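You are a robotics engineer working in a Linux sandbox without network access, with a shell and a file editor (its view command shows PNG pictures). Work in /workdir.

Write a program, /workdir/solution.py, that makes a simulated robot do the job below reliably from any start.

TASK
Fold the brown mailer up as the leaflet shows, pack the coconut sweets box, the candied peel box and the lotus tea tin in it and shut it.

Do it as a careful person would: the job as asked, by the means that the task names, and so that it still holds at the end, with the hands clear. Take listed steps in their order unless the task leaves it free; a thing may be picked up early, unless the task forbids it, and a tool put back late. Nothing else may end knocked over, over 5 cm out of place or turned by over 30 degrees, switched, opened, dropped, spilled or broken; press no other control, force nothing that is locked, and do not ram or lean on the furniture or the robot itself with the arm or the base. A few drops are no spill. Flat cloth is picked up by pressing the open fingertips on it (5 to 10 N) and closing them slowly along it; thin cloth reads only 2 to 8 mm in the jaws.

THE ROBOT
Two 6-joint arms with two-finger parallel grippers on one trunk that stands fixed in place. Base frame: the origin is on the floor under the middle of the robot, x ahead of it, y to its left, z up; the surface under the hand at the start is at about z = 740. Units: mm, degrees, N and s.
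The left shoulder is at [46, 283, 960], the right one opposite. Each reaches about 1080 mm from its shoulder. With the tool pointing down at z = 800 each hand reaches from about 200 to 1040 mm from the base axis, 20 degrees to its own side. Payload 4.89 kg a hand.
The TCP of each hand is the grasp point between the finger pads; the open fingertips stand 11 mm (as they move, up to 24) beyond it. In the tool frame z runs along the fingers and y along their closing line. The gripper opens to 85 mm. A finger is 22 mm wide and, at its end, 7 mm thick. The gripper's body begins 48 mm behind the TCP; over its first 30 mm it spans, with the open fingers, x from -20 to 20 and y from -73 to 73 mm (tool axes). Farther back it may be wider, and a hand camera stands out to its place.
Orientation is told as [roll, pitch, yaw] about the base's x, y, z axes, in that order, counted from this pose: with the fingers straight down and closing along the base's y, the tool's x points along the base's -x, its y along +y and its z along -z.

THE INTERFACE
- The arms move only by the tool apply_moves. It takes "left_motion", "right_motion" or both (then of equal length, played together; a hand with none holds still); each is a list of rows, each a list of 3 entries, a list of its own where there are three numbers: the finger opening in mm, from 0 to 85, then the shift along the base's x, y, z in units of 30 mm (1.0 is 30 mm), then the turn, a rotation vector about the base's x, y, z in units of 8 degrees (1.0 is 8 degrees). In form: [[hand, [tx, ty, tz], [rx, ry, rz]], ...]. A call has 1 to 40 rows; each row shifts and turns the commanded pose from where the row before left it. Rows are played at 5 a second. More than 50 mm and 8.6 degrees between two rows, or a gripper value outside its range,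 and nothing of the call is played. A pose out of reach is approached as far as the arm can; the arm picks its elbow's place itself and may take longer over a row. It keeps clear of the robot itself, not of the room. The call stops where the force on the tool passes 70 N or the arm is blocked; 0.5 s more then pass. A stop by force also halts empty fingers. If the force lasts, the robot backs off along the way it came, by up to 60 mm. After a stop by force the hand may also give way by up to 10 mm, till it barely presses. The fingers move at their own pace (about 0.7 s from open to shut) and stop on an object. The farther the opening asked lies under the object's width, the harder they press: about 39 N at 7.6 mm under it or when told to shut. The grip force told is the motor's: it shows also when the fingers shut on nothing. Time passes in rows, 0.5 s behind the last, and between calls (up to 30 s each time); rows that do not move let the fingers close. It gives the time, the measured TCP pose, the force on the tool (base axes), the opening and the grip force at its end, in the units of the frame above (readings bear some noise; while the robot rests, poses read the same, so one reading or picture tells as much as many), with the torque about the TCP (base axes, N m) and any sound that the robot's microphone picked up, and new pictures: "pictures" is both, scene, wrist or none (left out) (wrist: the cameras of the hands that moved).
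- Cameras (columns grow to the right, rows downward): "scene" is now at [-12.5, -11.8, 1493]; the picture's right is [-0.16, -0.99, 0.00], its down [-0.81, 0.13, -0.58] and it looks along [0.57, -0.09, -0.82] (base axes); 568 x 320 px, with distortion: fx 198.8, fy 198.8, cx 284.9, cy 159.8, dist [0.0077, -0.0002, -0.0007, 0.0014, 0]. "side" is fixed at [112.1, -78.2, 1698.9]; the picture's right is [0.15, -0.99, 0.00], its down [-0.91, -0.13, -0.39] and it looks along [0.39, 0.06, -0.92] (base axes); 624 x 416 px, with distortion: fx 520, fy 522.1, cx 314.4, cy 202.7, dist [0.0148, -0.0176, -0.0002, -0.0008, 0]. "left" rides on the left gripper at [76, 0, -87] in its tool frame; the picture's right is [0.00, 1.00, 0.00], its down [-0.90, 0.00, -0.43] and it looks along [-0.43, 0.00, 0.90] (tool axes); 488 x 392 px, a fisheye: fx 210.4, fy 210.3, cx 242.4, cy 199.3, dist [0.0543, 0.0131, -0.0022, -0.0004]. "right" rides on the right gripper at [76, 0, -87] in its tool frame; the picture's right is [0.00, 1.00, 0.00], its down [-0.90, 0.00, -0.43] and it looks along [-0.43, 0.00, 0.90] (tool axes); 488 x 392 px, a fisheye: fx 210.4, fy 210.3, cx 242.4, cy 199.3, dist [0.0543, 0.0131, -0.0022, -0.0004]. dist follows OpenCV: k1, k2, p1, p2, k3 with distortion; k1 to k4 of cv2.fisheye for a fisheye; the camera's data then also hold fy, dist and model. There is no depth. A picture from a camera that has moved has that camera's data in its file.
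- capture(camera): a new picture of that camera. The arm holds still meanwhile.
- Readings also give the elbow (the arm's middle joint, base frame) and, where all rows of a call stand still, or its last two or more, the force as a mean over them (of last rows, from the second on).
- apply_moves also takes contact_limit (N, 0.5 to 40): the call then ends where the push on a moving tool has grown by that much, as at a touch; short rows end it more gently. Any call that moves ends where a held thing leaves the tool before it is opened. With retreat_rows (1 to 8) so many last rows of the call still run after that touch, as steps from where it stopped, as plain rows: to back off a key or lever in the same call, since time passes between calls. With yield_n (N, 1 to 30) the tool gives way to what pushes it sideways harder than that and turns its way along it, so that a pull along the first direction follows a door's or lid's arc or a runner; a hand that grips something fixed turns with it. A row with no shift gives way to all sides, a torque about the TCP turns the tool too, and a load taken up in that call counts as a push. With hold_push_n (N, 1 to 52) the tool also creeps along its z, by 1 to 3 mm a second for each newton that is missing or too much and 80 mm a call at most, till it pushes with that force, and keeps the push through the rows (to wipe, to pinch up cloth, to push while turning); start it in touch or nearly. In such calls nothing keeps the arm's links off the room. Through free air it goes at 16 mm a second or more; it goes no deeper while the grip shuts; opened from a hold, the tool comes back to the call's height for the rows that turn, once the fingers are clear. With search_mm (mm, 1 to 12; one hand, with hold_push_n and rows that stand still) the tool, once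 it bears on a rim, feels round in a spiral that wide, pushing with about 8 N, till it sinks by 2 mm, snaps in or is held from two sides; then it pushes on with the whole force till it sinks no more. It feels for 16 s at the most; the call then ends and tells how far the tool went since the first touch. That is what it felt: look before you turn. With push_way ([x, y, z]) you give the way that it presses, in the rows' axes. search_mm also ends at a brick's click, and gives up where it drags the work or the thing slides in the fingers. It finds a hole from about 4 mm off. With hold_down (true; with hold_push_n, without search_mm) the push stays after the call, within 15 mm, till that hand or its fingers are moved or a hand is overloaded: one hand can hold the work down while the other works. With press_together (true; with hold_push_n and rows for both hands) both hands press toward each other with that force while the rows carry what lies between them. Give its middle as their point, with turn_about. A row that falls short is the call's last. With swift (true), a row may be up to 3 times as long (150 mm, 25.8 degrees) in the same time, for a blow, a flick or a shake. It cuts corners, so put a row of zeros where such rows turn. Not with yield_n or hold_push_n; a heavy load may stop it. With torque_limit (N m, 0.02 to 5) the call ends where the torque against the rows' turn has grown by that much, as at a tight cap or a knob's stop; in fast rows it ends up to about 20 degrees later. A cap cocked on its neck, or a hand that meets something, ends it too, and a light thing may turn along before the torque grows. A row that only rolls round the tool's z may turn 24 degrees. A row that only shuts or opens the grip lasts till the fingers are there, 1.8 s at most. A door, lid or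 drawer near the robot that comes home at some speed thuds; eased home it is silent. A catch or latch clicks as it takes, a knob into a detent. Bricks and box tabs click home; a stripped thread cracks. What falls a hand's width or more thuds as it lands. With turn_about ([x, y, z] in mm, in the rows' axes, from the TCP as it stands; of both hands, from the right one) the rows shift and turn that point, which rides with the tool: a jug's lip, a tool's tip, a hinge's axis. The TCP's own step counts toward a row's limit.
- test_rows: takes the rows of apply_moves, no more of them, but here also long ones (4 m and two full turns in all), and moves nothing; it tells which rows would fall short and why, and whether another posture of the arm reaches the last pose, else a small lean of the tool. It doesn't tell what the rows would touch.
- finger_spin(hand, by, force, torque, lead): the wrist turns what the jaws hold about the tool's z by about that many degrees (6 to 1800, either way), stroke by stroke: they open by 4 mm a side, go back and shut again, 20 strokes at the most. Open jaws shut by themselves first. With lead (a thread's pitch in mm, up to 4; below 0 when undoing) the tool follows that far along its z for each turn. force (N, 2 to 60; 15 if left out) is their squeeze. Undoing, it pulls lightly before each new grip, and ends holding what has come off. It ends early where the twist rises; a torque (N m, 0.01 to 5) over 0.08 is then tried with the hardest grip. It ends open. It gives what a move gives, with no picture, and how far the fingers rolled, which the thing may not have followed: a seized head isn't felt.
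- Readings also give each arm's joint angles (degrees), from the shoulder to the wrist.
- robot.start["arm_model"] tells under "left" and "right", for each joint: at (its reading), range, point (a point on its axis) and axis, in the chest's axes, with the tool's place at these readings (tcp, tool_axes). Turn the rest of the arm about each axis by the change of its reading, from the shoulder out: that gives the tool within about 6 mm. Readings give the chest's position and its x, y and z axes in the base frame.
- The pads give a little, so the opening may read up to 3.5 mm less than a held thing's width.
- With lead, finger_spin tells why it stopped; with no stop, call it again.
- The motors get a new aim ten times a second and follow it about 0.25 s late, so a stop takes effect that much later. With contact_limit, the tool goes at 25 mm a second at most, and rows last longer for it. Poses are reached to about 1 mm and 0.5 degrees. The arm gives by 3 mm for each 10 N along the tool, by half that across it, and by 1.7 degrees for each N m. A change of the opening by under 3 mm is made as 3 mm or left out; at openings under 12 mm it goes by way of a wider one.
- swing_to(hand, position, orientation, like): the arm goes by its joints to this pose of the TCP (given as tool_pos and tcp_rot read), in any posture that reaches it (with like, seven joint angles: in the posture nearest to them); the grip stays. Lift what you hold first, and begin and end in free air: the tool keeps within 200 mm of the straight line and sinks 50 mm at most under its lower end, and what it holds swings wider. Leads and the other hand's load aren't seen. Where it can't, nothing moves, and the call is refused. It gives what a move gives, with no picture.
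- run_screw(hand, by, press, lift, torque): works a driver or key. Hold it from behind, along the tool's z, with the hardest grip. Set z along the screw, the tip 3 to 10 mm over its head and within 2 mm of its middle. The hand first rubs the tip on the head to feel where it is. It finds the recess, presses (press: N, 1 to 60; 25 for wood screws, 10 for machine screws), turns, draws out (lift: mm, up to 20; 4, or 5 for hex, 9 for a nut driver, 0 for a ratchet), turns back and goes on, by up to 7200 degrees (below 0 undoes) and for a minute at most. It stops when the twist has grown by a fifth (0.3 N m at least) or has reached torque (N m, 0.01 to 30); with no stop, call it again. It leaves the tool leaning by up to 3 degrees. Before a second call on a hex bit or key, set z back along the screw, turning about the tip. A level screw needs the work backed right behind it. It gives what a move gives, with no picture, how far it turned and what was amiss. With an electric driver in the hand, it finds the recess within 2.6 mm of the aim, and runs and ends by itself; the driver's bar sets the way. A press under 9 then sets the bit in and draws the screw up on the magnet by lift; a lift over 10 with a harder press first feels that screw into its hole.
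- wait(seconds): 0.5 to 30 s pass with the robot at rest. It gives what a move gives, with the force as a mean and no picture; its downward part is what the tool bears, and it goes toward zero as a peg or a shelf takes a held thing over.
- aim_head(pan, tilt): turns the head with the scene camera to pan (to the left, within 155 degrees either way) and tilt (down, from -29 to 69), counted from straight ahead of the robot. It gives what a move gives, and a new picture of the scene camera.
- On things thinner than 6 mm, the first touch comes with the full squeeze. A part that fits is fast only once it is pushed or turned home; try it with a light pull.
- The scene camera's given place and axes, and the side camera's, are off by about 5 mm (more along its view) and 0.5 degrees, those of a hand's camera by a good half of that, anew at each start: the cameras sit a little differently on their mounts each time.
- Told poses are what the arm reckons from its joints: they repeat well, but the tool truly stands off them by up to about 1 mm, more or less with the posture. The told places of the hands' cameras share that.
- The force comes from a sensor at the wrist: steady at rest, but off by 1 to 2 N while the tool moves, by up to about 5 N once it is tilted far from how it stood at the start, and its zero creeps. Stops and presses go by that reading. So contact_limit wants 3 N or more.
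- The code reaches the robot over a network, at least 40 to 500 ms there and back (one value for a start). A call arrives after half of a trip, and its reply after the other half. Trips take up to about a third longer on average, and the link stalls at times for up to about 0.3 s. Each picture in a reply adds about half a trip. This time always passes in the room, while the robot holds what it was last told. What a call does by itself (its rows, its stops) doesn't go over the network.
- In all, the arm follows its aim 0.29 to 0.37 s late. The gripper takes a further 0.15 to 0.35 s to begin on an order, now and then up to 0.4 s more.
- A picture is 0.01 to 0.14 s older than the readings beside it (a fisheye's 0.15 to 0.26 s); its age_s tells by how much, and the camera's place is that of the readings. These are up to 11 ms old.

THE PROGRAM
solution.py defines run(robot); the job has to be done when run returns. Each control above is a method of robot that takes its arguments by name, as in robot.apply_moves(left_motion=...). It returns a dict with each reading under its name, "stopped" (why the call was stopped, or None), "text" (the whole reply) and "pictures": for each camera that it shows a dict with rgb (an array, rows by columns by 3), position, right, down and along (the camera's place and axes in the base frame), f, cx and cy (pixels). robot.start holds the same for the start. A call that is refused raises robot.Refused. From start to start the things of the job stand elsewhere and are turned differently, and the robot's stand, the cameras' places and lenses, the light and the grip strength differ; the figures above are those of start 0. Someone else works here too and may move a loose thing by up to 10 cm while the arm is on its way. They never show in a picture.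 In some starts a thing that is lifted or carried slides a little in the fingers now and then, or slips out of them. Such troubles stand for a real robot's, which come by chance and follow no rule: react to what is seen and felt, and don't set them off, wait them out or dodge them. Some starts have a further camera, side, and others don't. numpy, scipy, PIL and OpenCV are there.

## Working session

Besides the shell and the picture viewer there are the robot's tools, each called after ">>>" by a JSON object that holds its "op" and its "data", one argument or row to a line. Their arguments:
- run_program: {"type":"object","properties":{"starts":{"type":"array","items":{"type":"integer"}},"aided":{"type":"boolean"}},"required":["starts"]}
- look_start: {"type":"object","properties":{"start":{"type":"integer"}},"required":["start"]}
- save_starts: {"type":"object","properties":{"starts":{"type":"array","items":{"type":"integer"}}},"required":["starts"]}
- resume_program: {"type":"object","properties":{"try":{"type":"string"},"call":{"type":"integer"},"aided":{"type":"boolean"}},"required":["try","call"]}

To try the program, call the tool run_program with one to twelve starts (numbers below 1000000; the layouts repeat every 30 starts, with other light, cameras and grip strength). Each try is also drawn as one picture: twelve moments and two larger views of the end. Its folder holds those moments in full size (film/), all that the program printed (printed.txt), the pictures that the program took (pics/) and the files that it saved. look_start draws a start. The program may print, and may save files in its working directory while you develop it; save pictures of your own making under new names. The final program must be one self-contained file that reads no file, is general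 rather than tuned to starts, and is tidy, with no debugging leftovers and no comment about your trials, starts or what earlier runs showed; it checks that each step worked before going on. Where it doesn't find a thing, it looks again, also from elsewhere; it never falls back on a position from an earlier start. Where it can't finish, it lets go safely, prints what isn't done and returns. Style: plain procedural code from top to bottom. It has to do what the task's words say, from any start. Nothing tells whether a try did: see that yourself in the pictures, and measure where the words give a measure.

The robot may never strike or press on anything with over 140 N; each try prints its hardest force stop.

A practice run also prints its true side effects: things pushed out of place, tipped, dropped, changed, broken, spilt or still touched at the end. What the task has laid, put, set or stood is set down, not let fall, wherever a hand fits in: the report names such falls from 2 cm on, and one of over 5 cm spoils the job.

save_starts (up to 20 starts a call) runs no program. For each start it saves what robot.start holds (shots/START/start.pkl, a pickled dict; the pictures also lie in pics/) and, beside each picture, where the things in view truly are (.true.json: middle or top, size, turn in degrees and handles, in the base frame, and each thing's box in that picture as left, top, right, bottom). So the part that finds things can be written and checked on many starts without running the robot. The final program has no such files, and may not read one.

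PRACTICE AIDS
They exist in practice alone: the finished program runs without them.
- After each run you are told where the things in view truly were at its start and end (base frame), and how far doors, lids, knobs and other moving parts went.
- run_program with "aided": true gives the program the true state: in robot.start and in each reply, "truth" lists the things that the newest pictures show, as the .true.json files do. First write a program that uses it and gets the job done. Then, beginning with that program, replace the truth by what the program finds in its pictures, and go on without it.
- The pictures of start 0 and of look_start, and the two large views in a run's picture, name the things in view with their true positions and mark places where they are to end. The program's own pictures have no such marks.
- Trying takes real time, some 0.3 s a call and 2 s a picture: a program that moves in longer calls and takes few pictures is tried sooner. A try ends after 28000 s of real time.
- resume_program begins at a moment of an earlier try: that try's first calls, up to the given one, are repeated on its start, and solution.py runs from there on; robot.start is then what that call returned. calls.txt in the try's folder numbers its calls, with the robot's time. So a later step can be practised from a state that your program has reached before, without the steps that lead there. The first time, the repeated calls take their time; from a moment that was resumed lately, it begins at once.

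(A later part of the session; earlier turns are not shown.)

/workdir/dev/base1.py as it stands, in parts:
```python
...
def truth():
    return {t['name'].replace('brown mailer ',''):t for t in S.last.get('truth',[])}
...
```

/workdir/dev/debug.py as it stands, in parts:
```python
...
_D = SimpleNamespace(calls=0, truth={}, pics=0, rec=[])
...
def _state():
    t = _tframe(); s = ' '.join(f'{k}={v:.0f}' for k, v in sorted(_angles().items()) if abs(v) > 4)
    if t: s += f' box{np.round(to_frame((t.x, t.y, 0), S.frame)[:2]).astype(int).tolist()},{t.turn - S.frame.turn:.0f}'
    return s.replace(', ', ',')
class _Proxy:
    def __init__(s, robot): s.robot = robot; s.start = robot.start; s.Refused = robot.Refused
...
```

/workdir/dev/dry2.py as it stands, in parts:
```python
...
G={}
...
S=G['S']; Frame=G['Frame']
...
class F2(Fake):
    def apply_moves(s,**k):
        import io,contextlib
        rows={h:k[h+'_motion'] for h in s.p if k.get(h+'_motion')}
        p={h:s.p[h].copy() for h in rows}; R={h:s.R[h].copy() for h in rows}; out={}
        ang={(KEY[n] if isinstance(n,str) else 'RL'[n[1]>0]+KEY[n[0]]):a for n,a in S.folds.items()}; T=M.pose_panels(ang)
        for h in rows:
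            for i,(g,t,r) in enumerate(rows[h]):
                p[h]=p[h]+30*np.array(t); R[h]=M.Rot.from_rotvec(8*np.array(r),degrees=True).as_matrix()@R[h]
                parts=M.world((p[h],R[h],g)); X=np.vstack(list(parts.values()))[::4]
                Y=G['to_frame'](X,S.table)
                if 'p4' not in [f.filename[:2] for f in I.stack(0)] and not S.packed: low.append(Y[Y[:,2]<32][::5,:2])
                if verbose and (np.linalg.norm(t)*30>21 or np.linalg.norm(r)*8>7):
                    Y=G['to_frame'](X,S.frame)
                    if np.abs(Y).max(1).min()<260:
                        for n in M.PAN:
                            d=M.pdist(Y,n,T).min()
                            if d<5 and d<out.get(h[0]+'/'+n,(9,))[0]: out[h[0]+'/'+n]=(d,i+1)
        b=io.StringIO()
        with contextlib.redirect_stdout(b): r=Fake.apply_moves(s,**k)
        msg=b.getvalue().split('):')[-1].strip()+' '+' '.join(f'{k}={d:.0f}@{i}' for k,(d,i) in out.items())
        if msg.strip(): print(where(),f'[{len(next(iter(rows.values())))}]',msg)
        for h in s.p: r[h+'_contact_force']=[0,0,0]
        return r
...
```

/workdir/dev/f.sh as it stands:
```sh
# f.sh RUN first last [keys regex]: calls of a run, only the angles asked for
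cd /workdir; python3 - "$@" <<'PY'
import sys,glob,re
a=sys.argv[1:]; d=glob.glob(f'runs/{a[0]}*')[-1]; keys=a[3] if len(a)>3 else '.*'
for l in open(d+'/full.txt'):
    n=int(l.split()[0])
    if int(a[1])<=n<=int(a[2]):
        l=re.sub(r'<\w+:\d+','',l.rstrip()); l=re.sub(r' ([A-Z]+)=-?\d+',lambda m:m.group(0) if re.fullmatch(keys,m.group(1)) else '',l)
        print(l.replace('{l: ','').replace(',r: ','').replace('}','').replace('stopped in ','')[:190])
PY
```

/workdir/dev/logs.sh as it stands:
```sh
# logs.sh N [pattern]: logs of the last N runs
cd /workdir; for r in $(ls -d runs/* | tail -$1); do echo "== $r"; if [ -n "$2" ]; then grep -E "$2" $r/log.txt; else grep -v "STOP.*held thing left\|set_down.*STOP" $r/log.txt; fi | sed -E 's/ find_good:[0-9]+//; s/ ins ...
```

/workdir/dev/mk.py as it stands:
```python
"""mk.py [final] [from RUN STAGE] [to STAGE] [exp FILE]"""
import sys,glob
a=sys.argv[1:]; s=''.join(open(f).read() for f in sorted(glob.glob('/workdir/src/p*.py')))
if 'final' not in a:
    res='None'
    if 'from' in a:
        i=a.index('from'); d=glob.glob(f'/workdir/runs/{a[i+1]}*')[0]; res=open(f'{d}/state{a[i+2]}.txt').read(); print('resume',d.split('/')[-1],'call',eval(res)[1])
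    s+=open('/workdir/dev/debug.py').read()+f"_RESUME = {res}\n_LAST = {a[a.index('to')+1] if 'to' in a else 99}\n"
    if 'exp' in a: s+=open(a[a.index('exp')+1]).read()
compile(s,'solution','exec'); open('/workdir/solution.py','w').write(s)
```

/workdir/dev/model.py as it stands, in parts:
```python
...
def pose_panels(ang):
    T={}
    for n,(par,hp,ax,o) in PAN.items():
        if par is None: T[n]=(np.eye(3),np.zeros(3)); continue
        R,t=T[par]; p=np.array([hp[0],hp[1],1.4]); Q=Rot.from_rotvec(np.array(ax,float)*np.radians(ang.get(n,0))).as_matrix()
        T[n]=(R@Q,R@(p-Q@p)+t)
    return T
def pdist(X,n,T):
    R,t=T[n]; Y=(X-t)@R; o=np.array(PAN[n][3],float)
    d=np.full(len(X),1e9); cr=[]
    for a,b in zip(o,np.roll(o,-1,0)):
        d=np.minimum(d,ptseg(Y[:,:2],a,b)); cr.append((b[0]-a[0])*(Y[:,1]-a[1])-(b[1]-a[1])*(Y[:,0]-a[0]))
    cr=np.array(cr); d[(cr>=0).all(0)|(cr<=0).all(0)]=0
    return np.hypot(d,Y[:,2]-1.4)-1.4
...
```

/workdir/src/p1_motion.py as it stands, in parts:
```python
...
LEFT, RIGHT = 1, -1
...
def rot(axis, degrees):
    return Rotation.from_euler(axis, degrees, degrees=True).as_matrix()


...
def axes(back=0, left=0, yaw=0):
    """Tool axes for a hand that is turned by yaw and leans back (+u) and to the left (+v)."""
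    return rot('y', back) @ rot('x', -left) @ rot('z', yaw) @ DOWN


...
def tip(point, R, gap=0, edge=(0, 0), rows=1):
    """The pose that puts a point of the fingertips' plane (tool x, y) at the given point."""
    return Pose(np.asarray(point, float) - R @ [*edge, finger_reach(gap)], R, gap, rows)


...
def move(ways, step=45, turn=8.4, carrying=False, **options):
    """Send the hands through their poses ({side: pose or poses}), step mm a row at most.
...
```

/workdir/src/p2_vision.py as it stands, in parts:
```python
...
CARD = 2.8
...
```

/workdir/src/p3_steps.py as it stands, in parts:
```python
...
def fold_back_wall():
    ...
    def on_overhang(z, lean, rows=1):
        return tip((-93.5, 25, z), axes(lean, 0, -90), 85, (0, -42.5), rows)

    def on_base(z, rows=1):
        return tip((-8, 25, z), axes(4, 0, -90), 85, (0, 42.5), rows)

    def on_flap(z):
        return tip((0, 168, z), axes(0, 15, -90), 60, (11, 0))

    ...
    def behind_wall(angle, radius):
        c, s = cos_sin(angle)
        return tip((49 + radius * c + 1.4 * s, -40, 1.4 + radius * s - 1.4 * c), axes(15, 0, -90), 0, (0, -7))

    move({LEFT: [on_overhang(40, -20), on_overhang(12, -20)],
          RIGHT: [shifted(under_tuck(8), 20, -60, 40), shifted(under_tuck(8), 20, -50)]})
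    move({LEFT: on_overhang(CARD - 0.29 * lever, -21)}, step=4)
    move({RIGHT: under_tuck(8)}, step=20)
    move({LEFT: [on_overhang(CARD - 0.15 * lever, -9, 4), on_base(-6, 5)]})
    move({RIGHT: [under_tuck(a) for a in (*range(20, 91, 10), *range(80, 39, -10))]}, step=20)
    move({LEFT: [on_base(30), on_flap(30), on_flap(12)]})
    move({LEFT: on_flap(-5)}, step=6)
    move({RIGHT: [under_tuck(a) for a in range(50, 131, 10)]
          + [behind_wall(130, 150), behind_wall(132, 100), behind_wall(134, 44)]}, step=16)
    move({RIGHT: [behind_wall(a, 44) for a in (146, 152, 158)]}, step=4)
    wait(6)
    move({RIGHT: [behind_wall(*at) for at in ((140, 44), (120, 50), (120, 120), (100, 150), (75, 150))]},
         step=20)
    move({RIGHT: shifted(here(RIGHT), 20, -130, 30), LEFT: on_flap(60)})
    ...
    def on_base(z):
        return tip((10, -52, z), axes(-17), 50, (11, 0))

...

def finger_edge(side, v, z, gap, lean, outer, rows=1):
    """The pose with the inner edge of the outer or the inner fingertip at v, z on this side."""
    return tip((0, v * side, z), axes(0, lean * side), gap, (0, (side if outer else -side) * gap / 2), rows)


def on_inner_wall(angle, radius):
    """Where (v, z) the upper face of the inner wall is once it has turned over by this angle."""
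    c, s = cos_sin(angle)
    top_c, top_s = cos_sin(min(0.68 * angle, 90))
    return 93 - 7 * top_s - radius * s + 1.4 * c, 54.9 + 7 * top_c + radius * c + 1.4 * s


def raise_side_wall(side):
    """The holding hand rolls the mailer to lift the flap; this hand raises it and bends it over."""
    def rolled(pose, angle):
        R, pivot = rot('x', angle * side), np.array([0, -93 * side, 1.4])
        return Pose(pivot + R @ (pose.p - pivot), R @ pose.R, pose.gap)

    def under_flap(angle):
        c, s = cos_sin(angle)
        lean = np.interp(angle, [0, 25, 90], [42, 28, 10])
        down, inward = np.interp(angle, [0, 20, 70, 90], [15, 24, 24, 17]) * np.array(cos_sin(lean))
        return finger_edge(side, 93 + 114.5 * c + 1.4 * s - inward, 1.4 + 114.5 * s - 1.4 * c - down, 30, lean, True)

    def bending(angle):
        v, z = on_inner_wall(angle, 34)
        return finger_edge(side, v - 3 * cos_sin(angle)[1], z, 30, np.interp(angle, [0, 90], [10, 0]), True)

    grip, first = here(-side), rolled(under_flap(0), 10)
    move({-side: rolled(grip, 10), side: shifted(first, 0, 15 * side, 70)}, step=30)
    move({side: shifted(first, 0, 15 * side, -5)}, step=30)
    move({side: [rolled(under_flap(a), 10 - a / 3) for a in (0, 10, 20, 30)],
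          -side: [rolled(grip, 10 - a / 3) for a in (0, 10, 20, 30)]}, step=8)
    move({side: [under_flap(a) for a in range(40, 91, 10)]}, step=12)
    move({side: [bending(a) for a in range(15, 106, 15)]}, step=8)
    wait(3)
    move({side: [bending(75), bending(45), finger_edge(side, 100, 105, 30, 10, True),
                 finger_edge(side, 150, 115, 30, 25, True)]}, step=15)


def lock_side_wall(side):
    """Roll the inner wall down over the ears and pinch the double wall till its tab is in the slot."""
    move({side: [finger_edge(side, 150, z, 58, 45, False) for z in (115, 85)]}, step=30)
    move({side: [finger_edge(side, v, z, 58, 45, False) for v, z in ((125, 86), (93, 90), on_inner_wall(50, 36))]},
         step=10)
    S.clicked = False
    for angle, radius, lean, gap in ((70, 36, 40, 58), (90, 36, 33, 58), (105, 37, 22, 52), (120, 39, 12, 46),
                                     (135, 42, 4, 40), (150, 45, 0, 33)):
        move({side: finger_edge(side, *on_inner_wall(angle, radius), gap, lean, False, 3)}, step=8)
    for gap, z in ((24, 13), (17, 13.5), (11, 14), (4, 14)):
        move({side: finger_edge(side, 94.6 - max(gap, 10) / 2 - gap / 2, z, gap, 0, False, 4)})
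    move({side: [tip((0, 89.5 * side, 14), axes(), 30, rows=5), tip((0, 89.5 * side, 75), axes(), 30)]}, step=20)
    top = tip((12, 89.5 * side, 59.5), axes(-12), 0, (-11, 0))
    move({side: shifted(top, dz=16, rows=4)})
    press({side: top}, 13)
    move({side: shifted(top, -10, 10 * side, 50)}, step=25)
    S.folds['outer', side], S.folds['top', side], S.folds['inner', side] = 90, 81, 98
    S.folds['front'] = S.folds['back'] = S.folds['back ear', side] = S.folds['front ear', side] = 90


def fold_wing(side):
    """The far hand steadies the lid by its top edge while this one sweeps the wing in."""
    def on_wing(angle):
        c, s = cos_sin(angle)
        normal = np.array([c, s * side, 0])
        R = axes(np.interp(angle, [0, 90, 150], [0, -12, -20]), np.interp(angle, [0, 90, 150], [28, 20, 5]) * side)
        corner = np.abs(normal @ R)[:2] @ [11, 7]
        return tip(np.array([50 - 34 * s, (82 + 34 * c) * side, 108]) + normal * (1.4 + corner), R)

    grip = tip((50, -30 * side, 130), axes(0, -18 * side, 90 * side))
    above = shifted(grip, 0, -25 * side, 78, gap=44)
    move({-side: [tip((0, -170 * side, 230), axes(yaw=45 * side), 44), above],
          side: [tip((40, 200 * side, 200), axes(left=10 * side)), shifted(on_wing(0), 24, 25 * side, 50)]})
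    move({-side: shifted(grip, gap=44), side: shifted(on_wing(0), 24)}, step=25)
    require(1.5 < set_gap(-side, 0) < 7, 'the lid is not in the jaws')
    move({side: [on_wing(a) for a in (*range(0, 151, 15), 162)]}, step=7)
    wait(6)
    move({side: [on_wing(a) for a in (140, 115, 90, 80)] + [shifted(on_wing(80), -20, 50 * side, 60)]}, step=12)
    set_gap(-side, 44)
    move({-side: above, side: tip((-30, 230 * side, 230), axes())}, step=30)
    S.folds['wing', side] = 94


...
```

View /workdir/runs/051_start3/film.png

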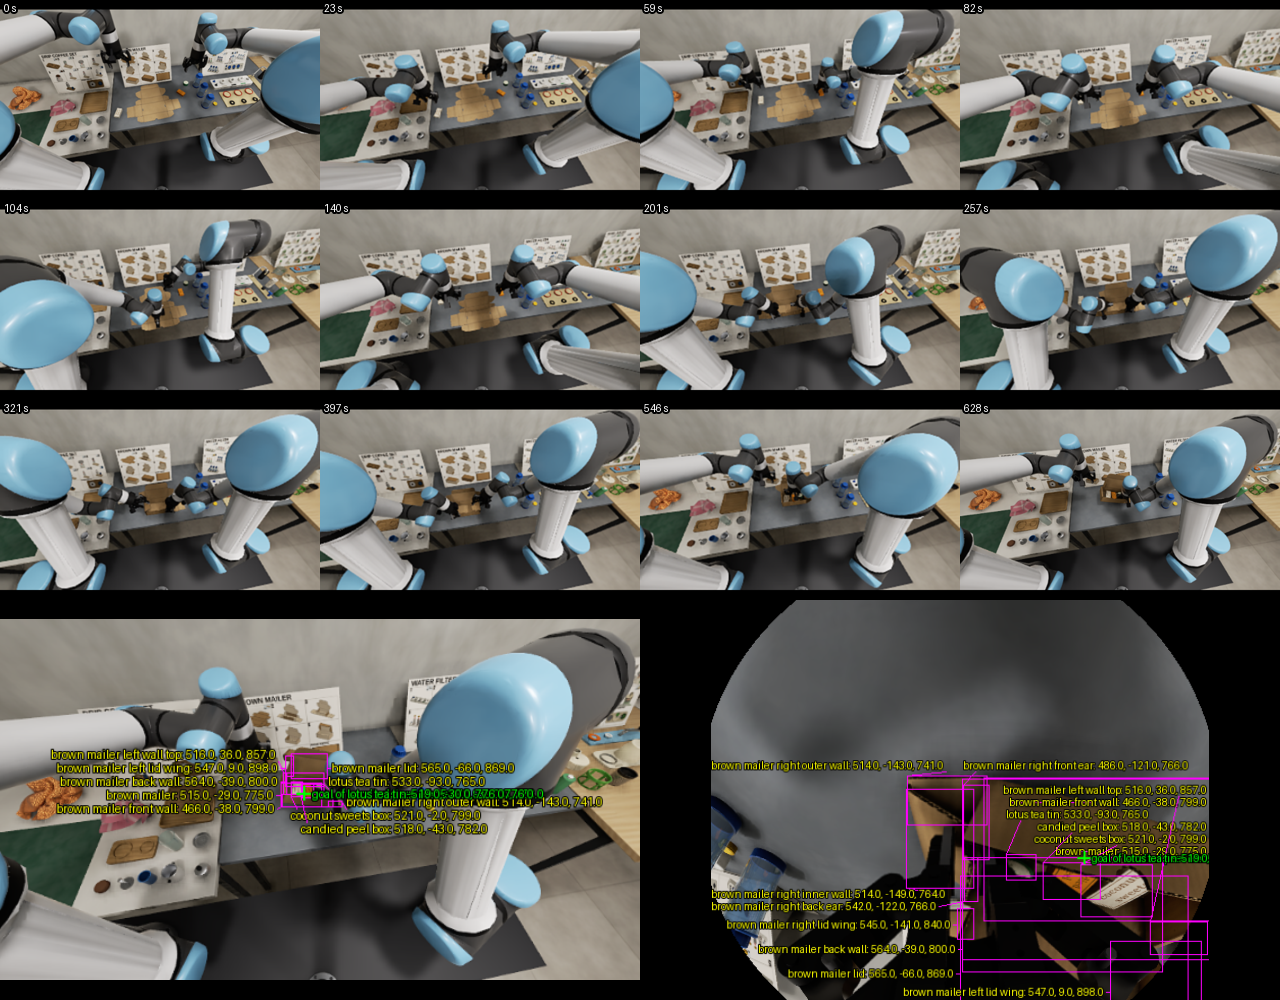

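```bash
cd /workdir && python3 - <<'EOF'
p='dev/dry2.py'; s=open(p).read()
s=s.replace('''        b=io.StringIO()
''','''                if S.folds.get('back') and not any(f.function in('shut_lid','crease_tuck_flap') for f in I.stack(0)):
                    for kk,XX in parts.items():
                        if kk[:3] in('pad','fol'): continue
                        Y=G['to_frame'](XX[::3],S.frame)
                        if np.abs(Y).max(1).min()>220: continue
                        for bw in ((78,86) if S.folds['back']<90 else (89,)):
                            TT=M.pose_panels({**ang,'BW':bw})
                            for n in('L','TF','LLW','RLW'):
                                d=M.pdist(Y,n,TT).min(); key=f'{h[0]}.{kk.strip("+-")}/{n}'
                                if d<8 and d<out.get(key,(9,))[0]: out[key]=(d,i+1)
        b=io.StringIO()
''')
open(p,'w').write(s)
EOF
time python3 dev/dry2.py 350 0 | cut -c1-170
```

```text
fold_left_wall:35>raise_side_wall:204 [14] hands=12@14 l.box/TF=3@14
fold_left_wall:35>raise_side_wall:206 [11]  l.box/TF=3@1
fold_left_wall:36>square_back_wall:164 [5]  l.spring/TF=6@4 l.link/TF=2@5
fold_left_wall:36>square_back_wall:166 [5]  l.spring/TF=5@1
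fold_left_wall:37>lock_side_wall:218 [3]  l.box/LLW=6@3
fold_left_wall:37>lock_side_wall:218 [3]  l.box/LLW=3@3
fold_left_wall:37>lock_side_wall:218 [3]  l.box/L=1@3 l.box/LLW=1@3 l.box/TF=2@3
fold_left_wall:37>lock_side_wall:218 [3]  l.box/L=1@3 l.box/TF=2@2 l.box/LLW=1@3
fold_left_wall:37>lock_side_wall:218 [3]  l.box/L=0@3 l.box/TF=2@3 l.box/LLW=0@3
fold_left_wall:37>lock_side_wall:220 [4]  l.box/L=0@4 l.box/TF=2@4 l.box/LLW=0@4
fold_left_wall:37>lock_side_wall:220 [4]  l.box/L=0@1 l.box/TF=2@1 l.box/LLW=0@1
fold_left_wall:37>lock_side_wall:220 [4]  l.box/L=0@1 l.box/TF=2@1 l.box/LLW=0@1
fold_left_wall:37>lock_side_wall:220 [4]  l.box/L=0@4 l.box/TF=2@4 l.box/LLW=0@4
fold_left_wall:37>lock_side_wall:221 [9]  l.box/L=0@5 l.box/TF=2@5 l.box/LLW=0@5
fold_right_wall:47>raise_side_wall:204 [14] hands=12@14 r.box/TF=-1@14
fold_right_wall:47>raise_side_wall:206 [11]  r.box/TF=-1@1
fold_right_wall:48>lock_side_wall:218 [3]  r.box/RLW=6@3
fold_right_wall:48>lock_side_wall:218 [3]  r.box/RLW=2@3
fold_right_wall:48>lock_side_wall:218 [3]  r.box/L=0@3 r.box/RLW=-1@3 r.box/TF=0@3
fold_right_wall:48>lock_side_wall:218 [3]  r.box/L=-1@1 r.box/TF=-1@3 r.box/RLW=-1@1
fold_right_wall:48>lock_side_wall:218 [3]  r.box/L=-1@1 r.box/TF=-1@3 r.box/RLW=-1@1
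fold_right_wall:48>lock_side_wall:220 [4]  r.box/L=-1@1 r.box/TF=-1@4 r.box/RLW=-1@1
fold_right_wall:48>lock_side_wall:220 [4]  r.box/L=-1@4 r.box/TF=-1@1 r.box/RLW=-1@4
fold_right_wall:48>lock_side_wall:220 [4]  r.box/L=-1@4 r.box/TF=-1@1 r.box/RLW=-1@4
fold_right_wall:48>lock_side_wall:220 [4]  r.box/L=-1@1 r.box/TF=-1@4 r.box/RLW=-1@1
fold_right_wall:48>lock_side_wall:221 [9]  r.box/L=-1@6 r.box/TF=-1@5 r.box/RLW=-1@6
fold_right_wall:48>lock_side_wall:223 [4]  r.box/TF=1@1
fold_wings:63>fold_wing:243 [4]  r.body/TF=2@4
fold_wings:63>fold_wing:244 [2]  r.spring/TF=-1@1 r.body/TF=2@1
fold_wings:63>fold_wing:248 [2]  r.body/TF=2@1
fold_wings:63>fold_wing:243 [4]  l.body/TF=2@4
fold_wings:63>fold_wing:244 [2]  l.spring/TF=-1@1 l.body/TF=2@1
fold_wings:63>fold_wing:248 [2]  l.body/TF=2@1
fold_tuck:69>crease_tuck_flap:277 [15] l.w2/table=58@15 
fold_tuck:69>crease_tuck_flap:278 [9] l.w2/table=50@9 
shut:75>shut_lid:308 [6] hands=14@6 
shut:75>shut_lid:309 [17] hands=11@1 
t 567.0000000000005 calls 235 {'lotu': [130.0, -273.0], 'coco': [241.0, 260.0], 'cand': [208.0, -287.0]}
low sweep 0:19..159 25:-80..159 50:-167..138 75:-167..155 100:-160..197 125:-153..196 150:-146..133 175:-82..135 200:-89..139 225:-85..116 250:-129..-91 275:-179..-76 300
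real	0m24.277s
user	0m24.150s
sys	0m0.182s
```

```bash
cd /workdir && python3 - <<'EOF'
p='src/p3_steps.py'; s=open(p).read()
old=s[s.index('def finger_edge'):s.index('def on_inner_wall')]
new='''def finger_edge(side, v, z, gap, lean, outer, rows=1):
    """The pose with the inner edge of the outer or the inner fingertip at v, z; clear of the lid."""
    return tip((-4, v * side, z), rot('x', -lean * side) @ axes(-10), gap, (7, (side if outer else -side) * gap / 2), rows)


'''
s=s.replace(old,new)
s=s.replace("""    move({side: [tip((0, 89.5 * side, 14), axes(), 30, rows=5), tip((0, 89.5 * side, 75), axes(), 30)]}, step=20)
""","""    move({side: [finger_edge(side, 74.5, 14, 30, 0, False, 5), finger_edge(side, 74.5, 75, 30, 0, False)]}, step=20)
""")
s=s.replace("grip = tip((50, -30 * side, 130)","grip = tip((50, -30 * side, 134)")
s=s.replace('''    def on_base(z, rows=1):
        return tip((-8, 25, z), axes(4, 0, -90), 85, (0, 42.5), rows)

''','')
s=s.replace('''    move({LEFT: [on_overhang(CARD - 0.15 * lever, -9, 4), on_base(-6, 5)]})
''','''    move({LEFT: on_overhang(CARD - 0.29 * lever, -11, 4)})
    move({LEFT: on_overhang(-4, -5, 3)})
    move({LEFT: on_overhang(-4, 1, 3)})
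''')
s=s.replace("move({LEFT: [on_base(30), on_flap(30), on_flap(12)]})","move({LEFT: [on_overhang(35, 1), on_flap(30), on_flap(12)]})")
open(p,'w').write(s)
p='dev/debug.py'; s=open(p).read()
s=s.replace("""    return s.replace(', ', ',')
class""","""    k = _D.truth.get('brown mailer tuck flap')
    if k and 744 < k['centre'][2] < 840 and not S.folds: s += f" tz{k['centre'][2] - 740:.0f}"
    return s.replace(', ', ',')
class""")
s=s.replace("abs(v) > 4)","abs(v) > 2.5)")
open(p,'w').write(s)
EOF
python3 dev/dry2.py 350 0 | cut -c1-170; python3 dev/mk.py from 051_start2 2 to 2
```

```text
fold_left_wall:35>raise_side_wall:203 [14] hands=5@14 
fold_left_wall:35>raise_side_wall:205 [11] hands=10@1 
fold_left_wall:36>square_back_wall:163 [5]  l.spring/TF=6@4 l.link/TF=2@5
fold_left_wall:36>square_back_wall:165 [5]  l.spring/TF=5@1
fold_right_wall:47>raise_side_wall:203 [14] hands=4@14 
fold_right_wall:47>raise_side_wall:205 [11] hands=10@1 
fold_wings:63>fold_wing:242 [4]  r.body/TF=5@4
fold_wings:63>fold_wing:243 [2]  r.spring/TF=-1@1 r.body/TF=5@1
fold_wings:63>fold_wing:247 [2]  r.body/TF=5@1
fold_wings:63>fold_wing:242 [4]  l.body/TF=5@4
fold_wings:63>fold_wing:243 [2]  l.spring/TF=-1@1 l.body/TF=5@1
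fold_wings:63>fold_wing:247 [2]  l.body/TF=5@1
fold_tuck:69>crease_tuck_flap:276 [15] l.w2/table=58@15 
fold_tuck:69>crease_tuck_flap:277 [9] l.w2/table=50@9 
shut:75>shut_lid:307 [6] hands=14@6 
shut:75>shut_lid:308 [17] hands=11@1 
t 568.8000000000004 calls 237 {'lotu': [130.0, -273.0], 'coco': [241.0, 260.0], 'cand': [208.0, -287.0]}
low sweep 0:19..159 25:-80..159 50:-167..138 75:-167..155 100:-160..195 125:-153..128 150:-146..133 175:-82..135 200:-89..139 225:-85..116 250:-129..-91 275:-179..-76 300
resume 051_start2 call 62
```

>>> {"op": "resume_program", "data": {
  "try": "051_start2",
  "call": 62,
  "aided": true
}}

```text
start 2: the program ran to its end; ended at 167 s after 32 calls; force stops 0; side effects: none; picture: runs/052_start2/film.png
truly, at the start (base frame, mm): brown mailer middle [437.0, -68.0, 741.0], turned -75.0 degrees; coconut sweets box middle [489.0, 207.0, 751.0], turned 172.0 degrees; brown mailer inside top [440.0, -67.0, 743.0], turned -75.0 degrees; candied peel box middle [515.0, -347.0, 750.0], turned -107.0 degrees; lotus tea tin middle [630.0, -291.0, 752.0], turned -49.0 degrees; filter housing middle [601.0, -428.0, 807.0], turned -90.0 degrees; filter housing middle [496.0, -428.0, 807.0], turned -90.0 degrees; brown mailer left lid wing middle [556.0, 67.0, 741.0], turned to 0.0 degrees (shut 90.0, open 0.0); brown mailer left back ear middle [480.0, 58.0, 741.0], turned to 0.0 degrees (shut 90.0, open 0.0); brown mailer lid middle [581.0, -30.0, 741.0], turned to -0.0 degrees (shut 90.0, open 0.0); brown mailer tuck flap middle [649.0, -12.0, 741.0], turned to -0.0 degrees (shut 90.0, open 0.0); brown mailer back wall middle [510.0, -49.0, 741.0], turned to -0.0 degrees (shut 90.0, open 0.0); yellow end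 piece middle [571.0, -508.0, 747.0], turned -90.0 degrees; filter housing middle [391.0, -428.0, 807.0], turned -90.0 degrees; leaflet middle [793.0, -61.0, 873.0], turned -90.0 degrees; brown mailer left outer wall middle [406.0, 48.0, 741.0], turned to -0.0 degrees (shut 90.0, open 0.0)
truly, at the end (base frame, mm): brown mailer middle [371.0, -69.0, 741.0], turned -90.0 degrees; coconut sweets box middle [544.0, 210.0, 751.0], turned 180.0 degrees; brown mailer inside top [375.0, -69.0, 743.0], turned -90.0 degrees; candied peel box middle [515.0, -347.0, 750.0], turned -107.0 degrees; lotus tea tin middle [630.0, -291.0, 752.0], turned -49.0 degrees; brown mailer right lid wing middle [426.0, -170.0, 842.0], turned to 0.0 degrees (shut 90.0, open 0.0); brown mailer left lid wing middle [425.0, 32.0, 842.0], turned to 0.0 degrees (shut 90.0, open 0.0); brown mailer tuck flap middle [427.0, -69.0, 912.0], turned to 1.2 degrees (shut 90.0, open 0.0); brown mailer lid middle [425.0, -69.0, 842.0], turned to 1.4 degrees (shut 90.0, open 0.0); brown mailer right back ear middle [426.0, -179.0, 766.0], turned to -11.1 degrees (shut 90.0, open 0.0); brown mailer left back ear middle [425.0, 42.0, 766.0], turned to -11.1 degrees (shut 90.0, open 0.0); brown mailer left front ear middle [318.0, 42.0, 766.0], turned to -0.9 degrees (shut 90.0, open 0.0); brown mailer right front ear middle [319.0, -180.0, 766.0], turned to -0.9 degrees (shut 90.0, open 0.0); brown mailer right wall top middle [372.0, -219.0, 742.0], turned to 0.5 degrees (shut 90.0, open 0.0); brown mailer left wall top middle [371.0, 81.0, 742.0], turned to -0.6 degrees (shut 90.0, open 0.0); brown mailer right inner wall middle [372.0, -248.0, 742.0], turned to -0.0 degrees (shut 90.0, open 0.0)
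truly, parts that move: brown mailer left lid wing turns from 90 (shut) to 0 (open) degrees: 0 at the start, 0 to 0 on the way, 0 at the end; brown mailer left back ear turns from 90 (shut) to 0 (open) degrees: 0 at the start, -27.8 to 0 on the way, -11.1 at the end; brown mailer lid turns from 90 (shut) to 0 (open) degrees: -0 at the start, -0 to 6.6 on the way, 1.4 at the end; brown mailer tuck flap turns from 90 (shut) to 0 (open) degrees: -0 at the start, -0 to 1.6 on the way, 1.2 at the end; brown mailer back wall turns from 90 (shut) to 0 (open) degrees: -0 at the start, -0 to 148.2 on the way, 86.4 at the end; brown mailer left outer wall turns from 90 (shut) to 0 (open) degrees: -0 at the start, -0 to 0.2 on the way, 0.1 at the end; brown mailer right lid wing turns from 90 (shut) to 0 (open) degrees: 0 at the start, 0 to 0 on the way, 0 at the end; brown mailer right back ear turns from 90 (shut) to 0 (open) degrees: 0 at the start, -27.8 to 0 on the way, -11.1 at the end
```

```bash
cd /workdir && sh dev/f.sh 052 63 92 'BW|L|TF|FW|LLW'
```

```text
63 t87 fold_back_wall:580 [0,-1,2][0,0,1] g85.0,0.0  box[0,1],-0
64 t89 fold_back_wall:582 [0,-1,4][0,-1,1] g85.0,0.0  box[-2,1],-0 tz59
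65 t90 fold_back_wall:583 [0,-1,4][0,-1,1] g85.0,0.0  box[-2,1],-0 tz62
66 t92 fold_back_wall:584 [0,0,3][0,-1,0] g85.0,0.0  box[-1,1],-0 tz42
67 t93 fold_back_wall:585 [-3,1,7][0,-2,1] g85.8,0.0 BW=4 L=3 box[0,1],-0 tz42
68 t95 fold_back_wall:586 [0,3,14][0,-2,0] g85.8,0.0 BW=9 L=7 box[0,1],-0 tz41
69 t101 fold_back_wall:587 [1,3,14][0,0,1] g86.1,0.0 BW=38 box[0,1],-0
70 t103 fold_back_wall:588 [0,0,1][1,-1,1] g59.8,0.0 BW=37 box[-1,2],-0
71 t104 fold_back_wall:589 [-2,1,17][1,-1,0] g61.2,0.0 BW=37 box[-1,2],-0
72 t112 fold_back_wall:590 [-2,1,17][1,0,3] g61.2,0.0 BW=129 box[-1,2],-0
73 t114 fold_back_wall:592 [-2,1,17][5,-4,22] g61.2,0.0 BW=142 box[-1,2],-0
74 t120 fold_back_wall:593 [-2,1,17][1,-1,14] g61.2,0.0 BW=148 box[-1,2],-0
75 t124 fold_back_wall:594 [-2,1,18][-1,0,0] g61.2,0.0 BW=87 box[-1,2],-0
76 t125 fold_back_wall:596 [0,1,0][0,0,1] g59.8,0.0 BW=87 box[-1,2],-0 STOP row 3 (left hand): the held thing left the tool; the commanded p
77 t126 fold_back_wall:596 [0,1,0][0,0,0] g59.8,0.0 BW=87 box[-1,2],-0
78 t130 inspect:508 [0,0,0][0,0,0] g59.8,60.5 box[-1,2],-0
79 t131 find_mailer:482 [0,0,1][0,0,0] g59.8,60.5 box[-1,2],-0
82 t137 fold_front_wall:613 [-1,0,1][0,0,0] g0.0,50.4 BW=87 box[0,1],-0
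83 t139 fold_front_wall:616 [0,0,1][-3,-2,28] g0.0,52.5 BW=86 box[0,1],-0
84 t143 fold_front_wall:617 [-6,1,0][-1,-1,27] g0.0,52.1 BW=86 FW=55 box[1,1],-1
85 t145 fold_front_wall:618 [-7,-1,10][-1,-2,27] g0.0,52.1 BW=86 FW=139 box[1,1],-1
86 t154 fold_front_wall:619 [-4,-1,10][0,-2,27] g0.0,52.1 BW=86 FW=140 box[1,1],-1
87 t156 fold_front_wall:620 [-1,0,2][0,-2,27] g0.0,52.1 BW=86 FW=83 box[1,1],-1
88 t158 fold_front_wall:621 [-1,-1,0][0,0,-1] g0.0,50.4 BW=86 FW=83 box[1,1],-1 STOP row 4 (right hand): the held thing left the tool; the commanded
89 t159 fold_front_wall:621 [0,-1,1][1,0,0] g0.0,50.4 BW=86 FW=83 box[1,1],-1
90 t162 fold_front_wall:622 [0,0,0][0,0,0] g0.0,50.4 box[1,1],-1
91 t165 inspect:508 [-1,0,0][-1,0,0] g59.5,60.5 box[1,1],-1
92 t166 find_mailer:482 [-1,0,0][0,0,0] g59.5,60.5 box[1,1],-1
```

```bash
cd /workdir && sed -i 's/\[bending(a) for a in range(15, 106, 15)\]/[bending(a) for a in range(15, 96, 16)]/' src/p3_steps.py && python3 dev/mk.py
```

```text
(no output)
```

>>> {"op": "run_program", "data": {
  "starts": [3,4,5],
  "aided": true
}}

```text
start 3: the program ran to its end; ended at 703 s after 349 calls; force stops 0; side effects: none; picture: runs/053_start3/film.png
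truly, at the start (base frame, mm): brown mailer middle [436.0, -34.0, 741.0], turned -87.0 degrees; coconut sweets box middle [430.0, 232.0, 751.0], turned 162.0 degrees; brown mailer inside top [440.0, -34.0, 743.0], turned -87.0 degrees; candied peel box middle [538.0, -273.0, 750.0], turned 38.0 degrees; lotus tea tin middle [631.0, -343.0, 752.0], turned -36.0 degrees; filter housing middle [496.0, -428.0, 807.0], turned -90.0 degrees; filter housing middle [601.0, -428.0, 807.0], turned -90.0 degrees; filter housing middle [391.0, -428.0, 807.0], turned -90.0 degrees; brown mailer right inner wall middle [444.0, -213.0, 741.0], turned to 0.0 degrees (shut 90.0, open 0.0); brown mailer right wall top middle [443.0, -184.0, 741.0], turned to -0.0 degrees (shut 90.0, open 0.0); brown mailer right back ear middle [515.0, -142.0, 741.0], turned to 0.0 degrees (shut 90.0, open 0.0); brown mailer right outer wall middle [442.0, -154.0, 741.0], turned to -0.0 degrees (shut 90.0, open 0.0); yellow end piece middle [481.0, -508.0, 747.0], turned -90.0 degrees; brown mailer right lid wing middle [590.0, -128.0, 741.0], turned to 0.0 degrees (shut 90.0, open 0.0); yellow end piece middle [571.0, -508.0, 747.0], turned -90.0 degrees; brown mailer left back ear middle [505.0, 80.0, 741.0], turned to 0.0 degrees (shut 90.0, open 0.0)
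truly, at the end (base frame, mm): brown mailer middle [513.0, -39.0, 741.0], turned -85.0 degrees; coconut sweets box middle [511.0, 19.0, 754.0], turned -179.0 degrees; brown mailer inside top [517.0, -38.0, 743.0], turned -85.0 degrees; candied peel box middle [518.0, -43.0, 753.0], turned 4.0 degrees; lotus tea tin middle [538.0, -90.0, 755.0], turned 34.0 degrees; brown mailer left wall top middle [505.0, 51.0, 795.0], turned to 87.8 degrees (shut 90.0, open 0.0); brown mailer right wall top middle [521.0, -129.0, 795.0], turned to 87.8 degrees (shut 90.0, open 0.0); brown mailer left lid wing middle [506.0, 42.0, 773.0], turned to 92.9 degrees (shut 90.0, open 0.0); brown mailer left outer wall middle [504.0, 54.0, 768.0], turned to 89.5 degrees (shut 90.0, open 0.0); brown mailer right lid wing middle [521.0, -119.0, 773.0], turned to 94.5 degrees (shut 90.0, open 0.0); brown mailer right outer wall middle [521.0, -132.0, 768.0], turned to 89.5 degrees (shut 90.0, open 0.0); brown mailer left inner wall middle [505.0, 47.0, 769.0], turned to 91.4 degrees (shut 90.0, open 0.0); brown mailer left back ear middle [532.0, 53.0, 766.0], turned to 89.4 degrees (shut 90.0, open 0.0); brown mailer right inner wall middle [520.0, -125.0, 769.0], turned to 91.4 degrees (shut 90.0, open 0.0); brown mailer right front ear middle [493.0, -131.0, 767.0], turned to 89.4 degrees (shut 90.0, open 0.0); brown mailer left front ear middle [477.0, 48.0, 767.0], turned to 89.4 degrees (shut 90.0, open 0.0)
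truly, parts that move: brown mailer right inner wall turns from 90 (shut) to 0 (open) degrees: 0 at the start, 0 to 110.1 on the way, 91.4 at the end; brown mailer right wall top turns from 90 (shut) to 0 (open) degrees: -0 at the start, -0 to 98.6 on the way, 87.8 at the end; brown mailer right back ear turns from 90 (shut) to 0 (open) degrees: 0 at the start, -27.1 to 141.1 on the way, 89.4 at the end; brown mailer right outer wall turns from 90 (shut) to 0 (open) degrees: -0 at the start, -0.4 to 90.2 on the way, 89.5 at the end; brown mailer right lid wing turns from 90 (shut) to 0 (open) degrees: 0 at the start, 0 to 160.6 on the way, 94.5 at the end; brown mailer left back ear turns from 90 (shut) to 0 (open) degrees: 0 at the start, -27.1 to 143.6 on the way, 89.4 at the end; brown mailer left lid wing turns from 90 (shut) to 0 (open) degrees: 0 at the start, 0 to 158.7 on the way, 92.9 at the end; brown mailer tuck flap turns from 90 (shut) to 0 (open) degrees: -0 at the start, -0 to 117.1 on the way, 88.1 at the end

start 4: the program ran to its end; ended at 714 s after 336 calls; force stops 0; side effects: none; picture: runs/053_start4/film.png
truly, at the start (base frame, mm): brown mailer middle [426.0, -11.0, 741.0], turned -93.0 degrees; coconut sweets box middle [383.0, 274.0, 751.0], turned 78.0 degrees; brown mailer inside top [430.0, -11.0, 743.0], turned -93.0 degrees; candied peel box middle [526.0, -206.0, 750.0], turned -59.0 degrees; lotus tea tin middle [625.0, -181.0, 752.0], turned -54.0 degrees; filter housing middle [496.0, -328.0, 807.0], turned -90.0 degrees; filter housing middle [601.0, -328.0, 807.0], turned -90.0 degrees; leaflet middle [792.0, 48.0, 873.0], turned -89.0 degrees; filter housing middle [391.0, -328.0, 807.0],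 turned -90.0 degrees; brown mailer left lid wing middle [581.0, 82.0, 741.0], turned to 0.0 degrees (shut 90.0, open 0.0); brown mailer right back ear middle [494.0, -126.0, 741.0], turned to 0.0 degrees (shut 90.0, open 0.0); brown mailer right lid wing middle [570.0, -120.0, 741.0], turned to 0.0 degrees (shut 90.0, open 0.0); brown mailer right inner wall middle [416.0, -189.0, 741.0], turned to 0.0 degrees (shut 90.0, open 0.0); brown mailer right wall top middle [418.0, -161.0, 741.0], turned to -0.0 degrees (shut 90.0, open 0.0); brown mailer right outer wall middle [420.0, -131.0, 741.0], turned to -0.0 degrees (shut 90.0, open 0.0); brown mailer left back ear middle [506.0, 96.0, 741.0], turned to 0.0 degrees (shut 90.0, open 0.0)
truly, at the end (base frame, mm): brown mailer middle [512.0, 58.0, 741.0], turned -86.0 degrees; coconut sweets box middle [513.0, 116.0, 754.0], turned -2.0 degrees; brown mailer inside top [516.0, 58.0, 743.0], turned -86.0 degrees; candied peel box middle [517.0, 54.0, 753.0], turned 4.0 degrees; lotus tea tin middle [534.0, 6.0, 755.0], turned -53.0 degrees; brown mailer left wall top middle [505.0, 148.0, 795.0], turned to 90.3 degrees (shut 90.0, open 0.0); brown mailer right wall top middle [519.0, -32.0, 795.0], turned to 87.7 degrees (shut 90.0, open 0.0); brown mailer left lid wing middle [506.0, 140.0, 773.0], turned to 91.2 degrees (shut 90.0, open 0.0); brown mailer left outer wall middle [505.0, 151.0, 768.0], turned to 89.5 degrees (shut 90.0, open 0.0); brown mailer right lid wing middle [519.0, -22.0, 773.0], turned to 95.4 degrees (shut 90.0, open 0.0); brown mailer left inner wall middle [505.0, 144.0, 769.0], turned to 89.0 degrees (shut 90.0, open 0.0); brown mailer right outer wall middle [519.0, -35.0, 768.0],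 turned to 89.5 degrees (shut 90.0, open 0.0); brown mailer left back ear middle [532.0, 150.0, 766.0], turned to 89.4 degrees (shut 90.0, open 0.0); brown mailer right inner wall middle [519.0, -28.0, 769.0], turned to 91.6 degrees (shut 90.0, open 0.0); brown mailer right front ear middle [491.0, -34.0, 767.0], turned to 89.4 degrees (shut 90.0, open 0.0); brown mailer left front ear middle [477.0, 146.0, 767.0], turned to 89.4 degrees (shut 90.0, open 0.0)
truly, parts that move: brown mailer left lid wing turns from 90 (shut) to 0 (open) degrees: 0 at the start, -1.3 to 159.1 on the way, 91.2 at the end; brown mailer right back ear turns from 90 (shut) to 0 (open) degrees: 0 at the start, -24.2 to 141.1 on the way, 89.4 at the end; brown mailer right lid wing turns from 90 (shut) to 0 (open) degrees: 0 at the start, 0 to 161.6 on the way, 95.4 at the end; brown mailer right inner wall turns from 90 (shut) to 0 (open) degrees: 0 at the start, 0 to 110.9 on the way, 91.6 at the end; brown mailer right wall top turns from 90 (shut) to 0 (open) degrees: -0 at the start, -0 to 98.8 on the way, 87.7 at the end; brown mailer right outer wall turns from 90 (shut) to 0 (open) degrees: -0 at the start, -0.4 to 90.1 on the way, 89.5 at the end; brown mailer left back ear turns from 90 (shut) to 0 (open) degrees: 0 at the start, -24.2 to 138.7 on the way, 89.4 at the end; brown mailer tuck flap turns from 90 (shut) to 0 (open) degrees: -0 at the start, -0.3 to 118.5 on the way, 88.1 at the end

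start 5: the program ran to its end; ended at 692 s after 378 calls; force stops 0; side effects: none; picture: runs/053_start5/film.png
truly, at the start (base frame, mm): brown mailer middle [478.0, -116.0, 741.0], turned -96.0 degrees; coconut sweets box middle [617.0, 169.0, 751.0], turned 107.0 degrees; brown mailer inside top [482.0, -116.0, 743.0], turned -96.0 degrees; candied peel box middle [678.0, -331.0, 750.0], turned 175.0 degrees; lotus tea tin middle [728.0, -256.0, 752.0], turned 7.0 degrees; filter housing middle [596.0, -428.0, 807.0], turned -90.0 degrees; filter housing middle [701.0, -428.0, 807.0], turned -90.0 degrees; filter housing middle [491.0, -428.0, 807.0], turned -90.0 degrees; brown mailer left lid wing middle [638.0, -31.0, 741.0], turned to 0.0 degrees (shut 90.0, open 0.0); yellow end piece middle [671.0, -508.0, 747.0], turned -90.0 degrees; yellow end piece middle [581.0, -508.0, 747.0], turned -90.0 degrees; brown mailer left back ear middle [564.0, -13.0, 741.0], turned to 0.0 degrees (shut 90.0, open 0.0); brown mailer right lid wing middle [617.0, -232.0, 741.0], turned to 0.0 degrees (shut 90.0, open 0.0); brown mailer right back ear middle [540.0, -234.0, 741.0], turned to 0.0 degrees (shut 90.0, open 0.0); brown mailer left inner wall middle [497.0, 62.0, 741.0], turned to 0.0 degrees (shut 90.0, open 0.0); brown mailer left wall top middle [494.0, 33.0, 741.0], turned to -0.0 degrees (shut 90.0, open 0.0)
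truly, at the end (base frame, mm): brown mailer middle [528.0, -40.0, 741.0], turned -86.0 degrees; coconut sweets box middle [529.0, 18.0, 754.0], turned 177.0 degrees; brown mailer inside top [532.0, -39.0, 743.0], turned -86.0 degrees; candied peel box middle [534.0, -44.0, 753.0], turned -177.0 degrees; lotus tea tin middle [551.0, -92.0, 755.0], turned 13.0 degrees; brown mailer left wall top middle [522.0, 50.0, 795.0], turned to 89.5 degrees (shut 90.0, open 0.0); brown mailer right wall top middle [534.0, -130.0, 795.0], turned to 90.3 degrees (shut 90.0, open 0.0); brown mailer left lid wing middle [523.0, 42.0, 773.0], turned to 91.4 degrees (shut 90.0, open 0.0); brown mailer left outer wall middle [522.0, 54.0, 768.0], turned to 89.5 degrees (shut 90.0, open 0.0); brown mailer right lid wing middle [534.0, -120.0, 773.0], turned to 93.8 degrees (shut 90.0, open 0.0); brown mailer right outer wall middle [534.0, -133.0, 768.0], turned to 89.5 degrees (shut 90.0, open 0.0); brown mailer left inner wall middle [522.0, 47.0, 769.0], turned to 89.7 degrees (shut 90.0, open 0.0); brown mailer left back ear middle [549.0, 52.0, 766.0], turned to 89.4 degrees (shut 90.0, open 0.0); brown mailer right inner wall middle [534.0, -126.0, 769.0], turned to 88.9 degrees (shut 90.0, open 0.0); brown mailer right front ear middle [506.0, -131.0, 767.0], turned to 89.4 degrees (shut 90.0, open 0.0); brown mailer left front ear middle [494.0, 48.0, 767.0], turned to 89.4 degrees (shut 90.0, open 0.0)
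truly, parts that move: brown mailer left lid wing turns from 90 (shut) to 0 (open) degrees: 0 at the start, -1.3 to 158.5 on the way, 91.4 at the end; brown mailer left back ear turns from 90 (shut) to 0 (open) degrees: 0 at the start, -27.3 to 139.7 on the way, 89.4 at the end; brown mailer right lid wing turns from 90 (shut) to 0 (open) degrees: 0 at the start, 0 to 159.2 on the way, 93.8 at the end; brown mailer right back ear turns from 90 (shut) to 0 (open) degrees: 0 at the start, -27.3 to 139.1 on the way, 89.4 at the end; brown mailer left inner wall turns from 90 (shut) to 0 (open) degrees: 0 at the start, 0 to 99 on the way, 89.7 at the end; brown mailer left wall top turns from 90 (shut) to 0 (open) degrees: -0 at the start, -0.6 to 94.3 on the way, 89.5 at the end; brown mailer lid turns from 90 (shut) to 0 (open) degrees: -0 at the start, -17.3 to 91.5 on the way, 91.4 at the end; brown mailer tuck flap turns from 90 (shut) to 0 (open) degrees: -0 at the start, -0.5 to 115.6 on the way, 88 at the end
```

```bash
cd /workdir && sh dev/logs.sh 3 '^    [0-9]|FAILED|DONE|Trouble|MISSED|Error|sh0\.[0-6]' | grep -v "held thing left\|set_down.*STOP"
```

```text
== runs/053_start3
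    89 t152 fold_front_wall:616<fold_long_walls:1047 {l: [1,-1,0],r: [-4,-2,33]} g0.0,46.8 BW=86 RBE=-10 box[1,0],-0 
    161 t335 lock_side_wall:712<fold_left_wall:1069 {l: [0,-1,0],r: [0,3,-2]} g9.8,2.7 BW=88 FW=90 LBE=89 LFE=89 LIW=99 LOW=90 LWT=81 RBE=80 RFE=84 box[0,0],0 heard: clic
    205 t414 press:156<lock_side_wall:716 {l: [1,-1,0],r: [-2,0,11]} g2.7,0.0 FW=90 LFE=89 LIW=91 LOW=90 LWT=88 RBE=89 RFE=89 RIW=93 ROW=90 RWT=86 box[0,0],-0 heard: clic
    335 t663 shut_lid:794<shut:1107 {l: [0,2,0],r: [-3,3,1]} g46.0,0.0 BW=91 FW=90 L=-4 LLW=94 RBE=89 RFE=89 RIW=91 RLW=94 ROW=90 RWT=88 TF=56 box[0,1],0 STOP row 8 (righ
DONE LBE=89 LFE=89 LIW=91 LLW=93 LOW=90 LWT=88 RFE=89 RIW=91 RLW=94 ROW=90 RWT=88 box[1,0],0
== runs/053_start4
    145 t324 lock_side_wall:712<fold_left_wall:1069 {l: [-1,0,0],r: [1,0,-1]} g18.7,2.9 BW=83 FW=90 LBE=89 LFE=89 LIW=103 LOW=90 LWT=76 RBE=81 RFE=84 box[0,-1],0 STOP row
    152 t337 press:156<lock_side_wall:716 {l: [-3,0,15],r: [2,1,-2]} g0.0,2.9 FW=90 LBE=90 LFE=90 LIW=89 LOW=90 LWT=90 RBE=81 RFE=84 box[0,-1],0 heard: click
    192 t414 press:156<lock_side_wall:716 {l: [-1,0,-2],r: [-1,0,11]} g2.9,0.0 FW=90 LFE=89 LIW=89 LOW=90 LWT=90 RBE=89 RFE=89 RIW=93 ROW=90 RWT=86 box[-1,0],-0 heard: cl
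    322 t673 shut_lid:794<shut:1107 {l: [-1,2,-3],r: [-1,1,1]} g46.0,0.0 BW=91 FW=90 L=-4 LLW=94 RBE=89 RFE=89 RIW=92 RLW=96 ROW=90 RWT=88 TF=56 box[0,-1],0 STOP row 8 (r
DONE LBE=89 LFE=89 LIW=89 LLW=91 LOW=90 LWT=90 RFE=89 RIW=92 RLW=95 ROW=90 RWT=88 box[0,-1],-0
== runs/053_start5
    174 t328 lock_side_wall:712<fold_left_wall:1069 {l: [0,-1,-2],r: [0,1,-1]} g13.6,2.9 BW=86 FW=89 LBE=89 LFE=89 LIW=99 LOW=90 LWT=80 RBE=79 RFE=86 box[1,0],0 heard: cl
    214 t394 lock_side_wall:712<fold_right_wall:1080 {l: [1,-1,-3],r: [1,1,0]} g2.9,11.3 FW=90 LFE=89 LIW=90 LOW=89 LWT=90 RBE=89 RFE=89 RIW=107 ROW=90 RWT=70 box[0,-1],-
    220 t403 press:156<lock_side_wall:716 {l: [3,-1,-3],r: [-2,0,15]} g2.9,0.0 FW=90 LFE=89 LIW=90 LOW=90 LWT=90 RBE=89 RFE=89 RIW=88 ROW=90 RWT=91 box[0,-1],-0 heard: cl
    293 t513 move_aside:967<pack:1009 {l: [0,0,-1],r: [0,0,0]} g60.0,66.4 LOW=90 LWT=90 RBE=89 ROW=90 RWT=92 box[1,-1],0 right hand out of reach,approached as far as the 
    294 t514 set_down:921<move_aside:969 {l: [0,0,0],r: [0,0,0]} g60.0,66.4 LOW=90 LWT=90 RBE=89 ROW=90 RWT=92 box[1,-1],0 right hand out of reach,approached as far as th
    364 t655 shut_lid:794<shut:1107 {l: [1,1,0],r: [-1,1,2]} g46.1,0.0 BW=91 FW=90 L=-4 LLW=93 RBE=89 RFE=89 RIW=89 RLW=94 ROW=90 RWT=90 TF=56 box[1,-1],0 STOP row 8 (rig
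DONE LBE=89 LFE=89 LIW=90 LLW=91 LOW=90 LWT=90 RFE=89 RIW=89 RLW=94 ROW=90 RWT=90 box[0,-1],1
15:34
```

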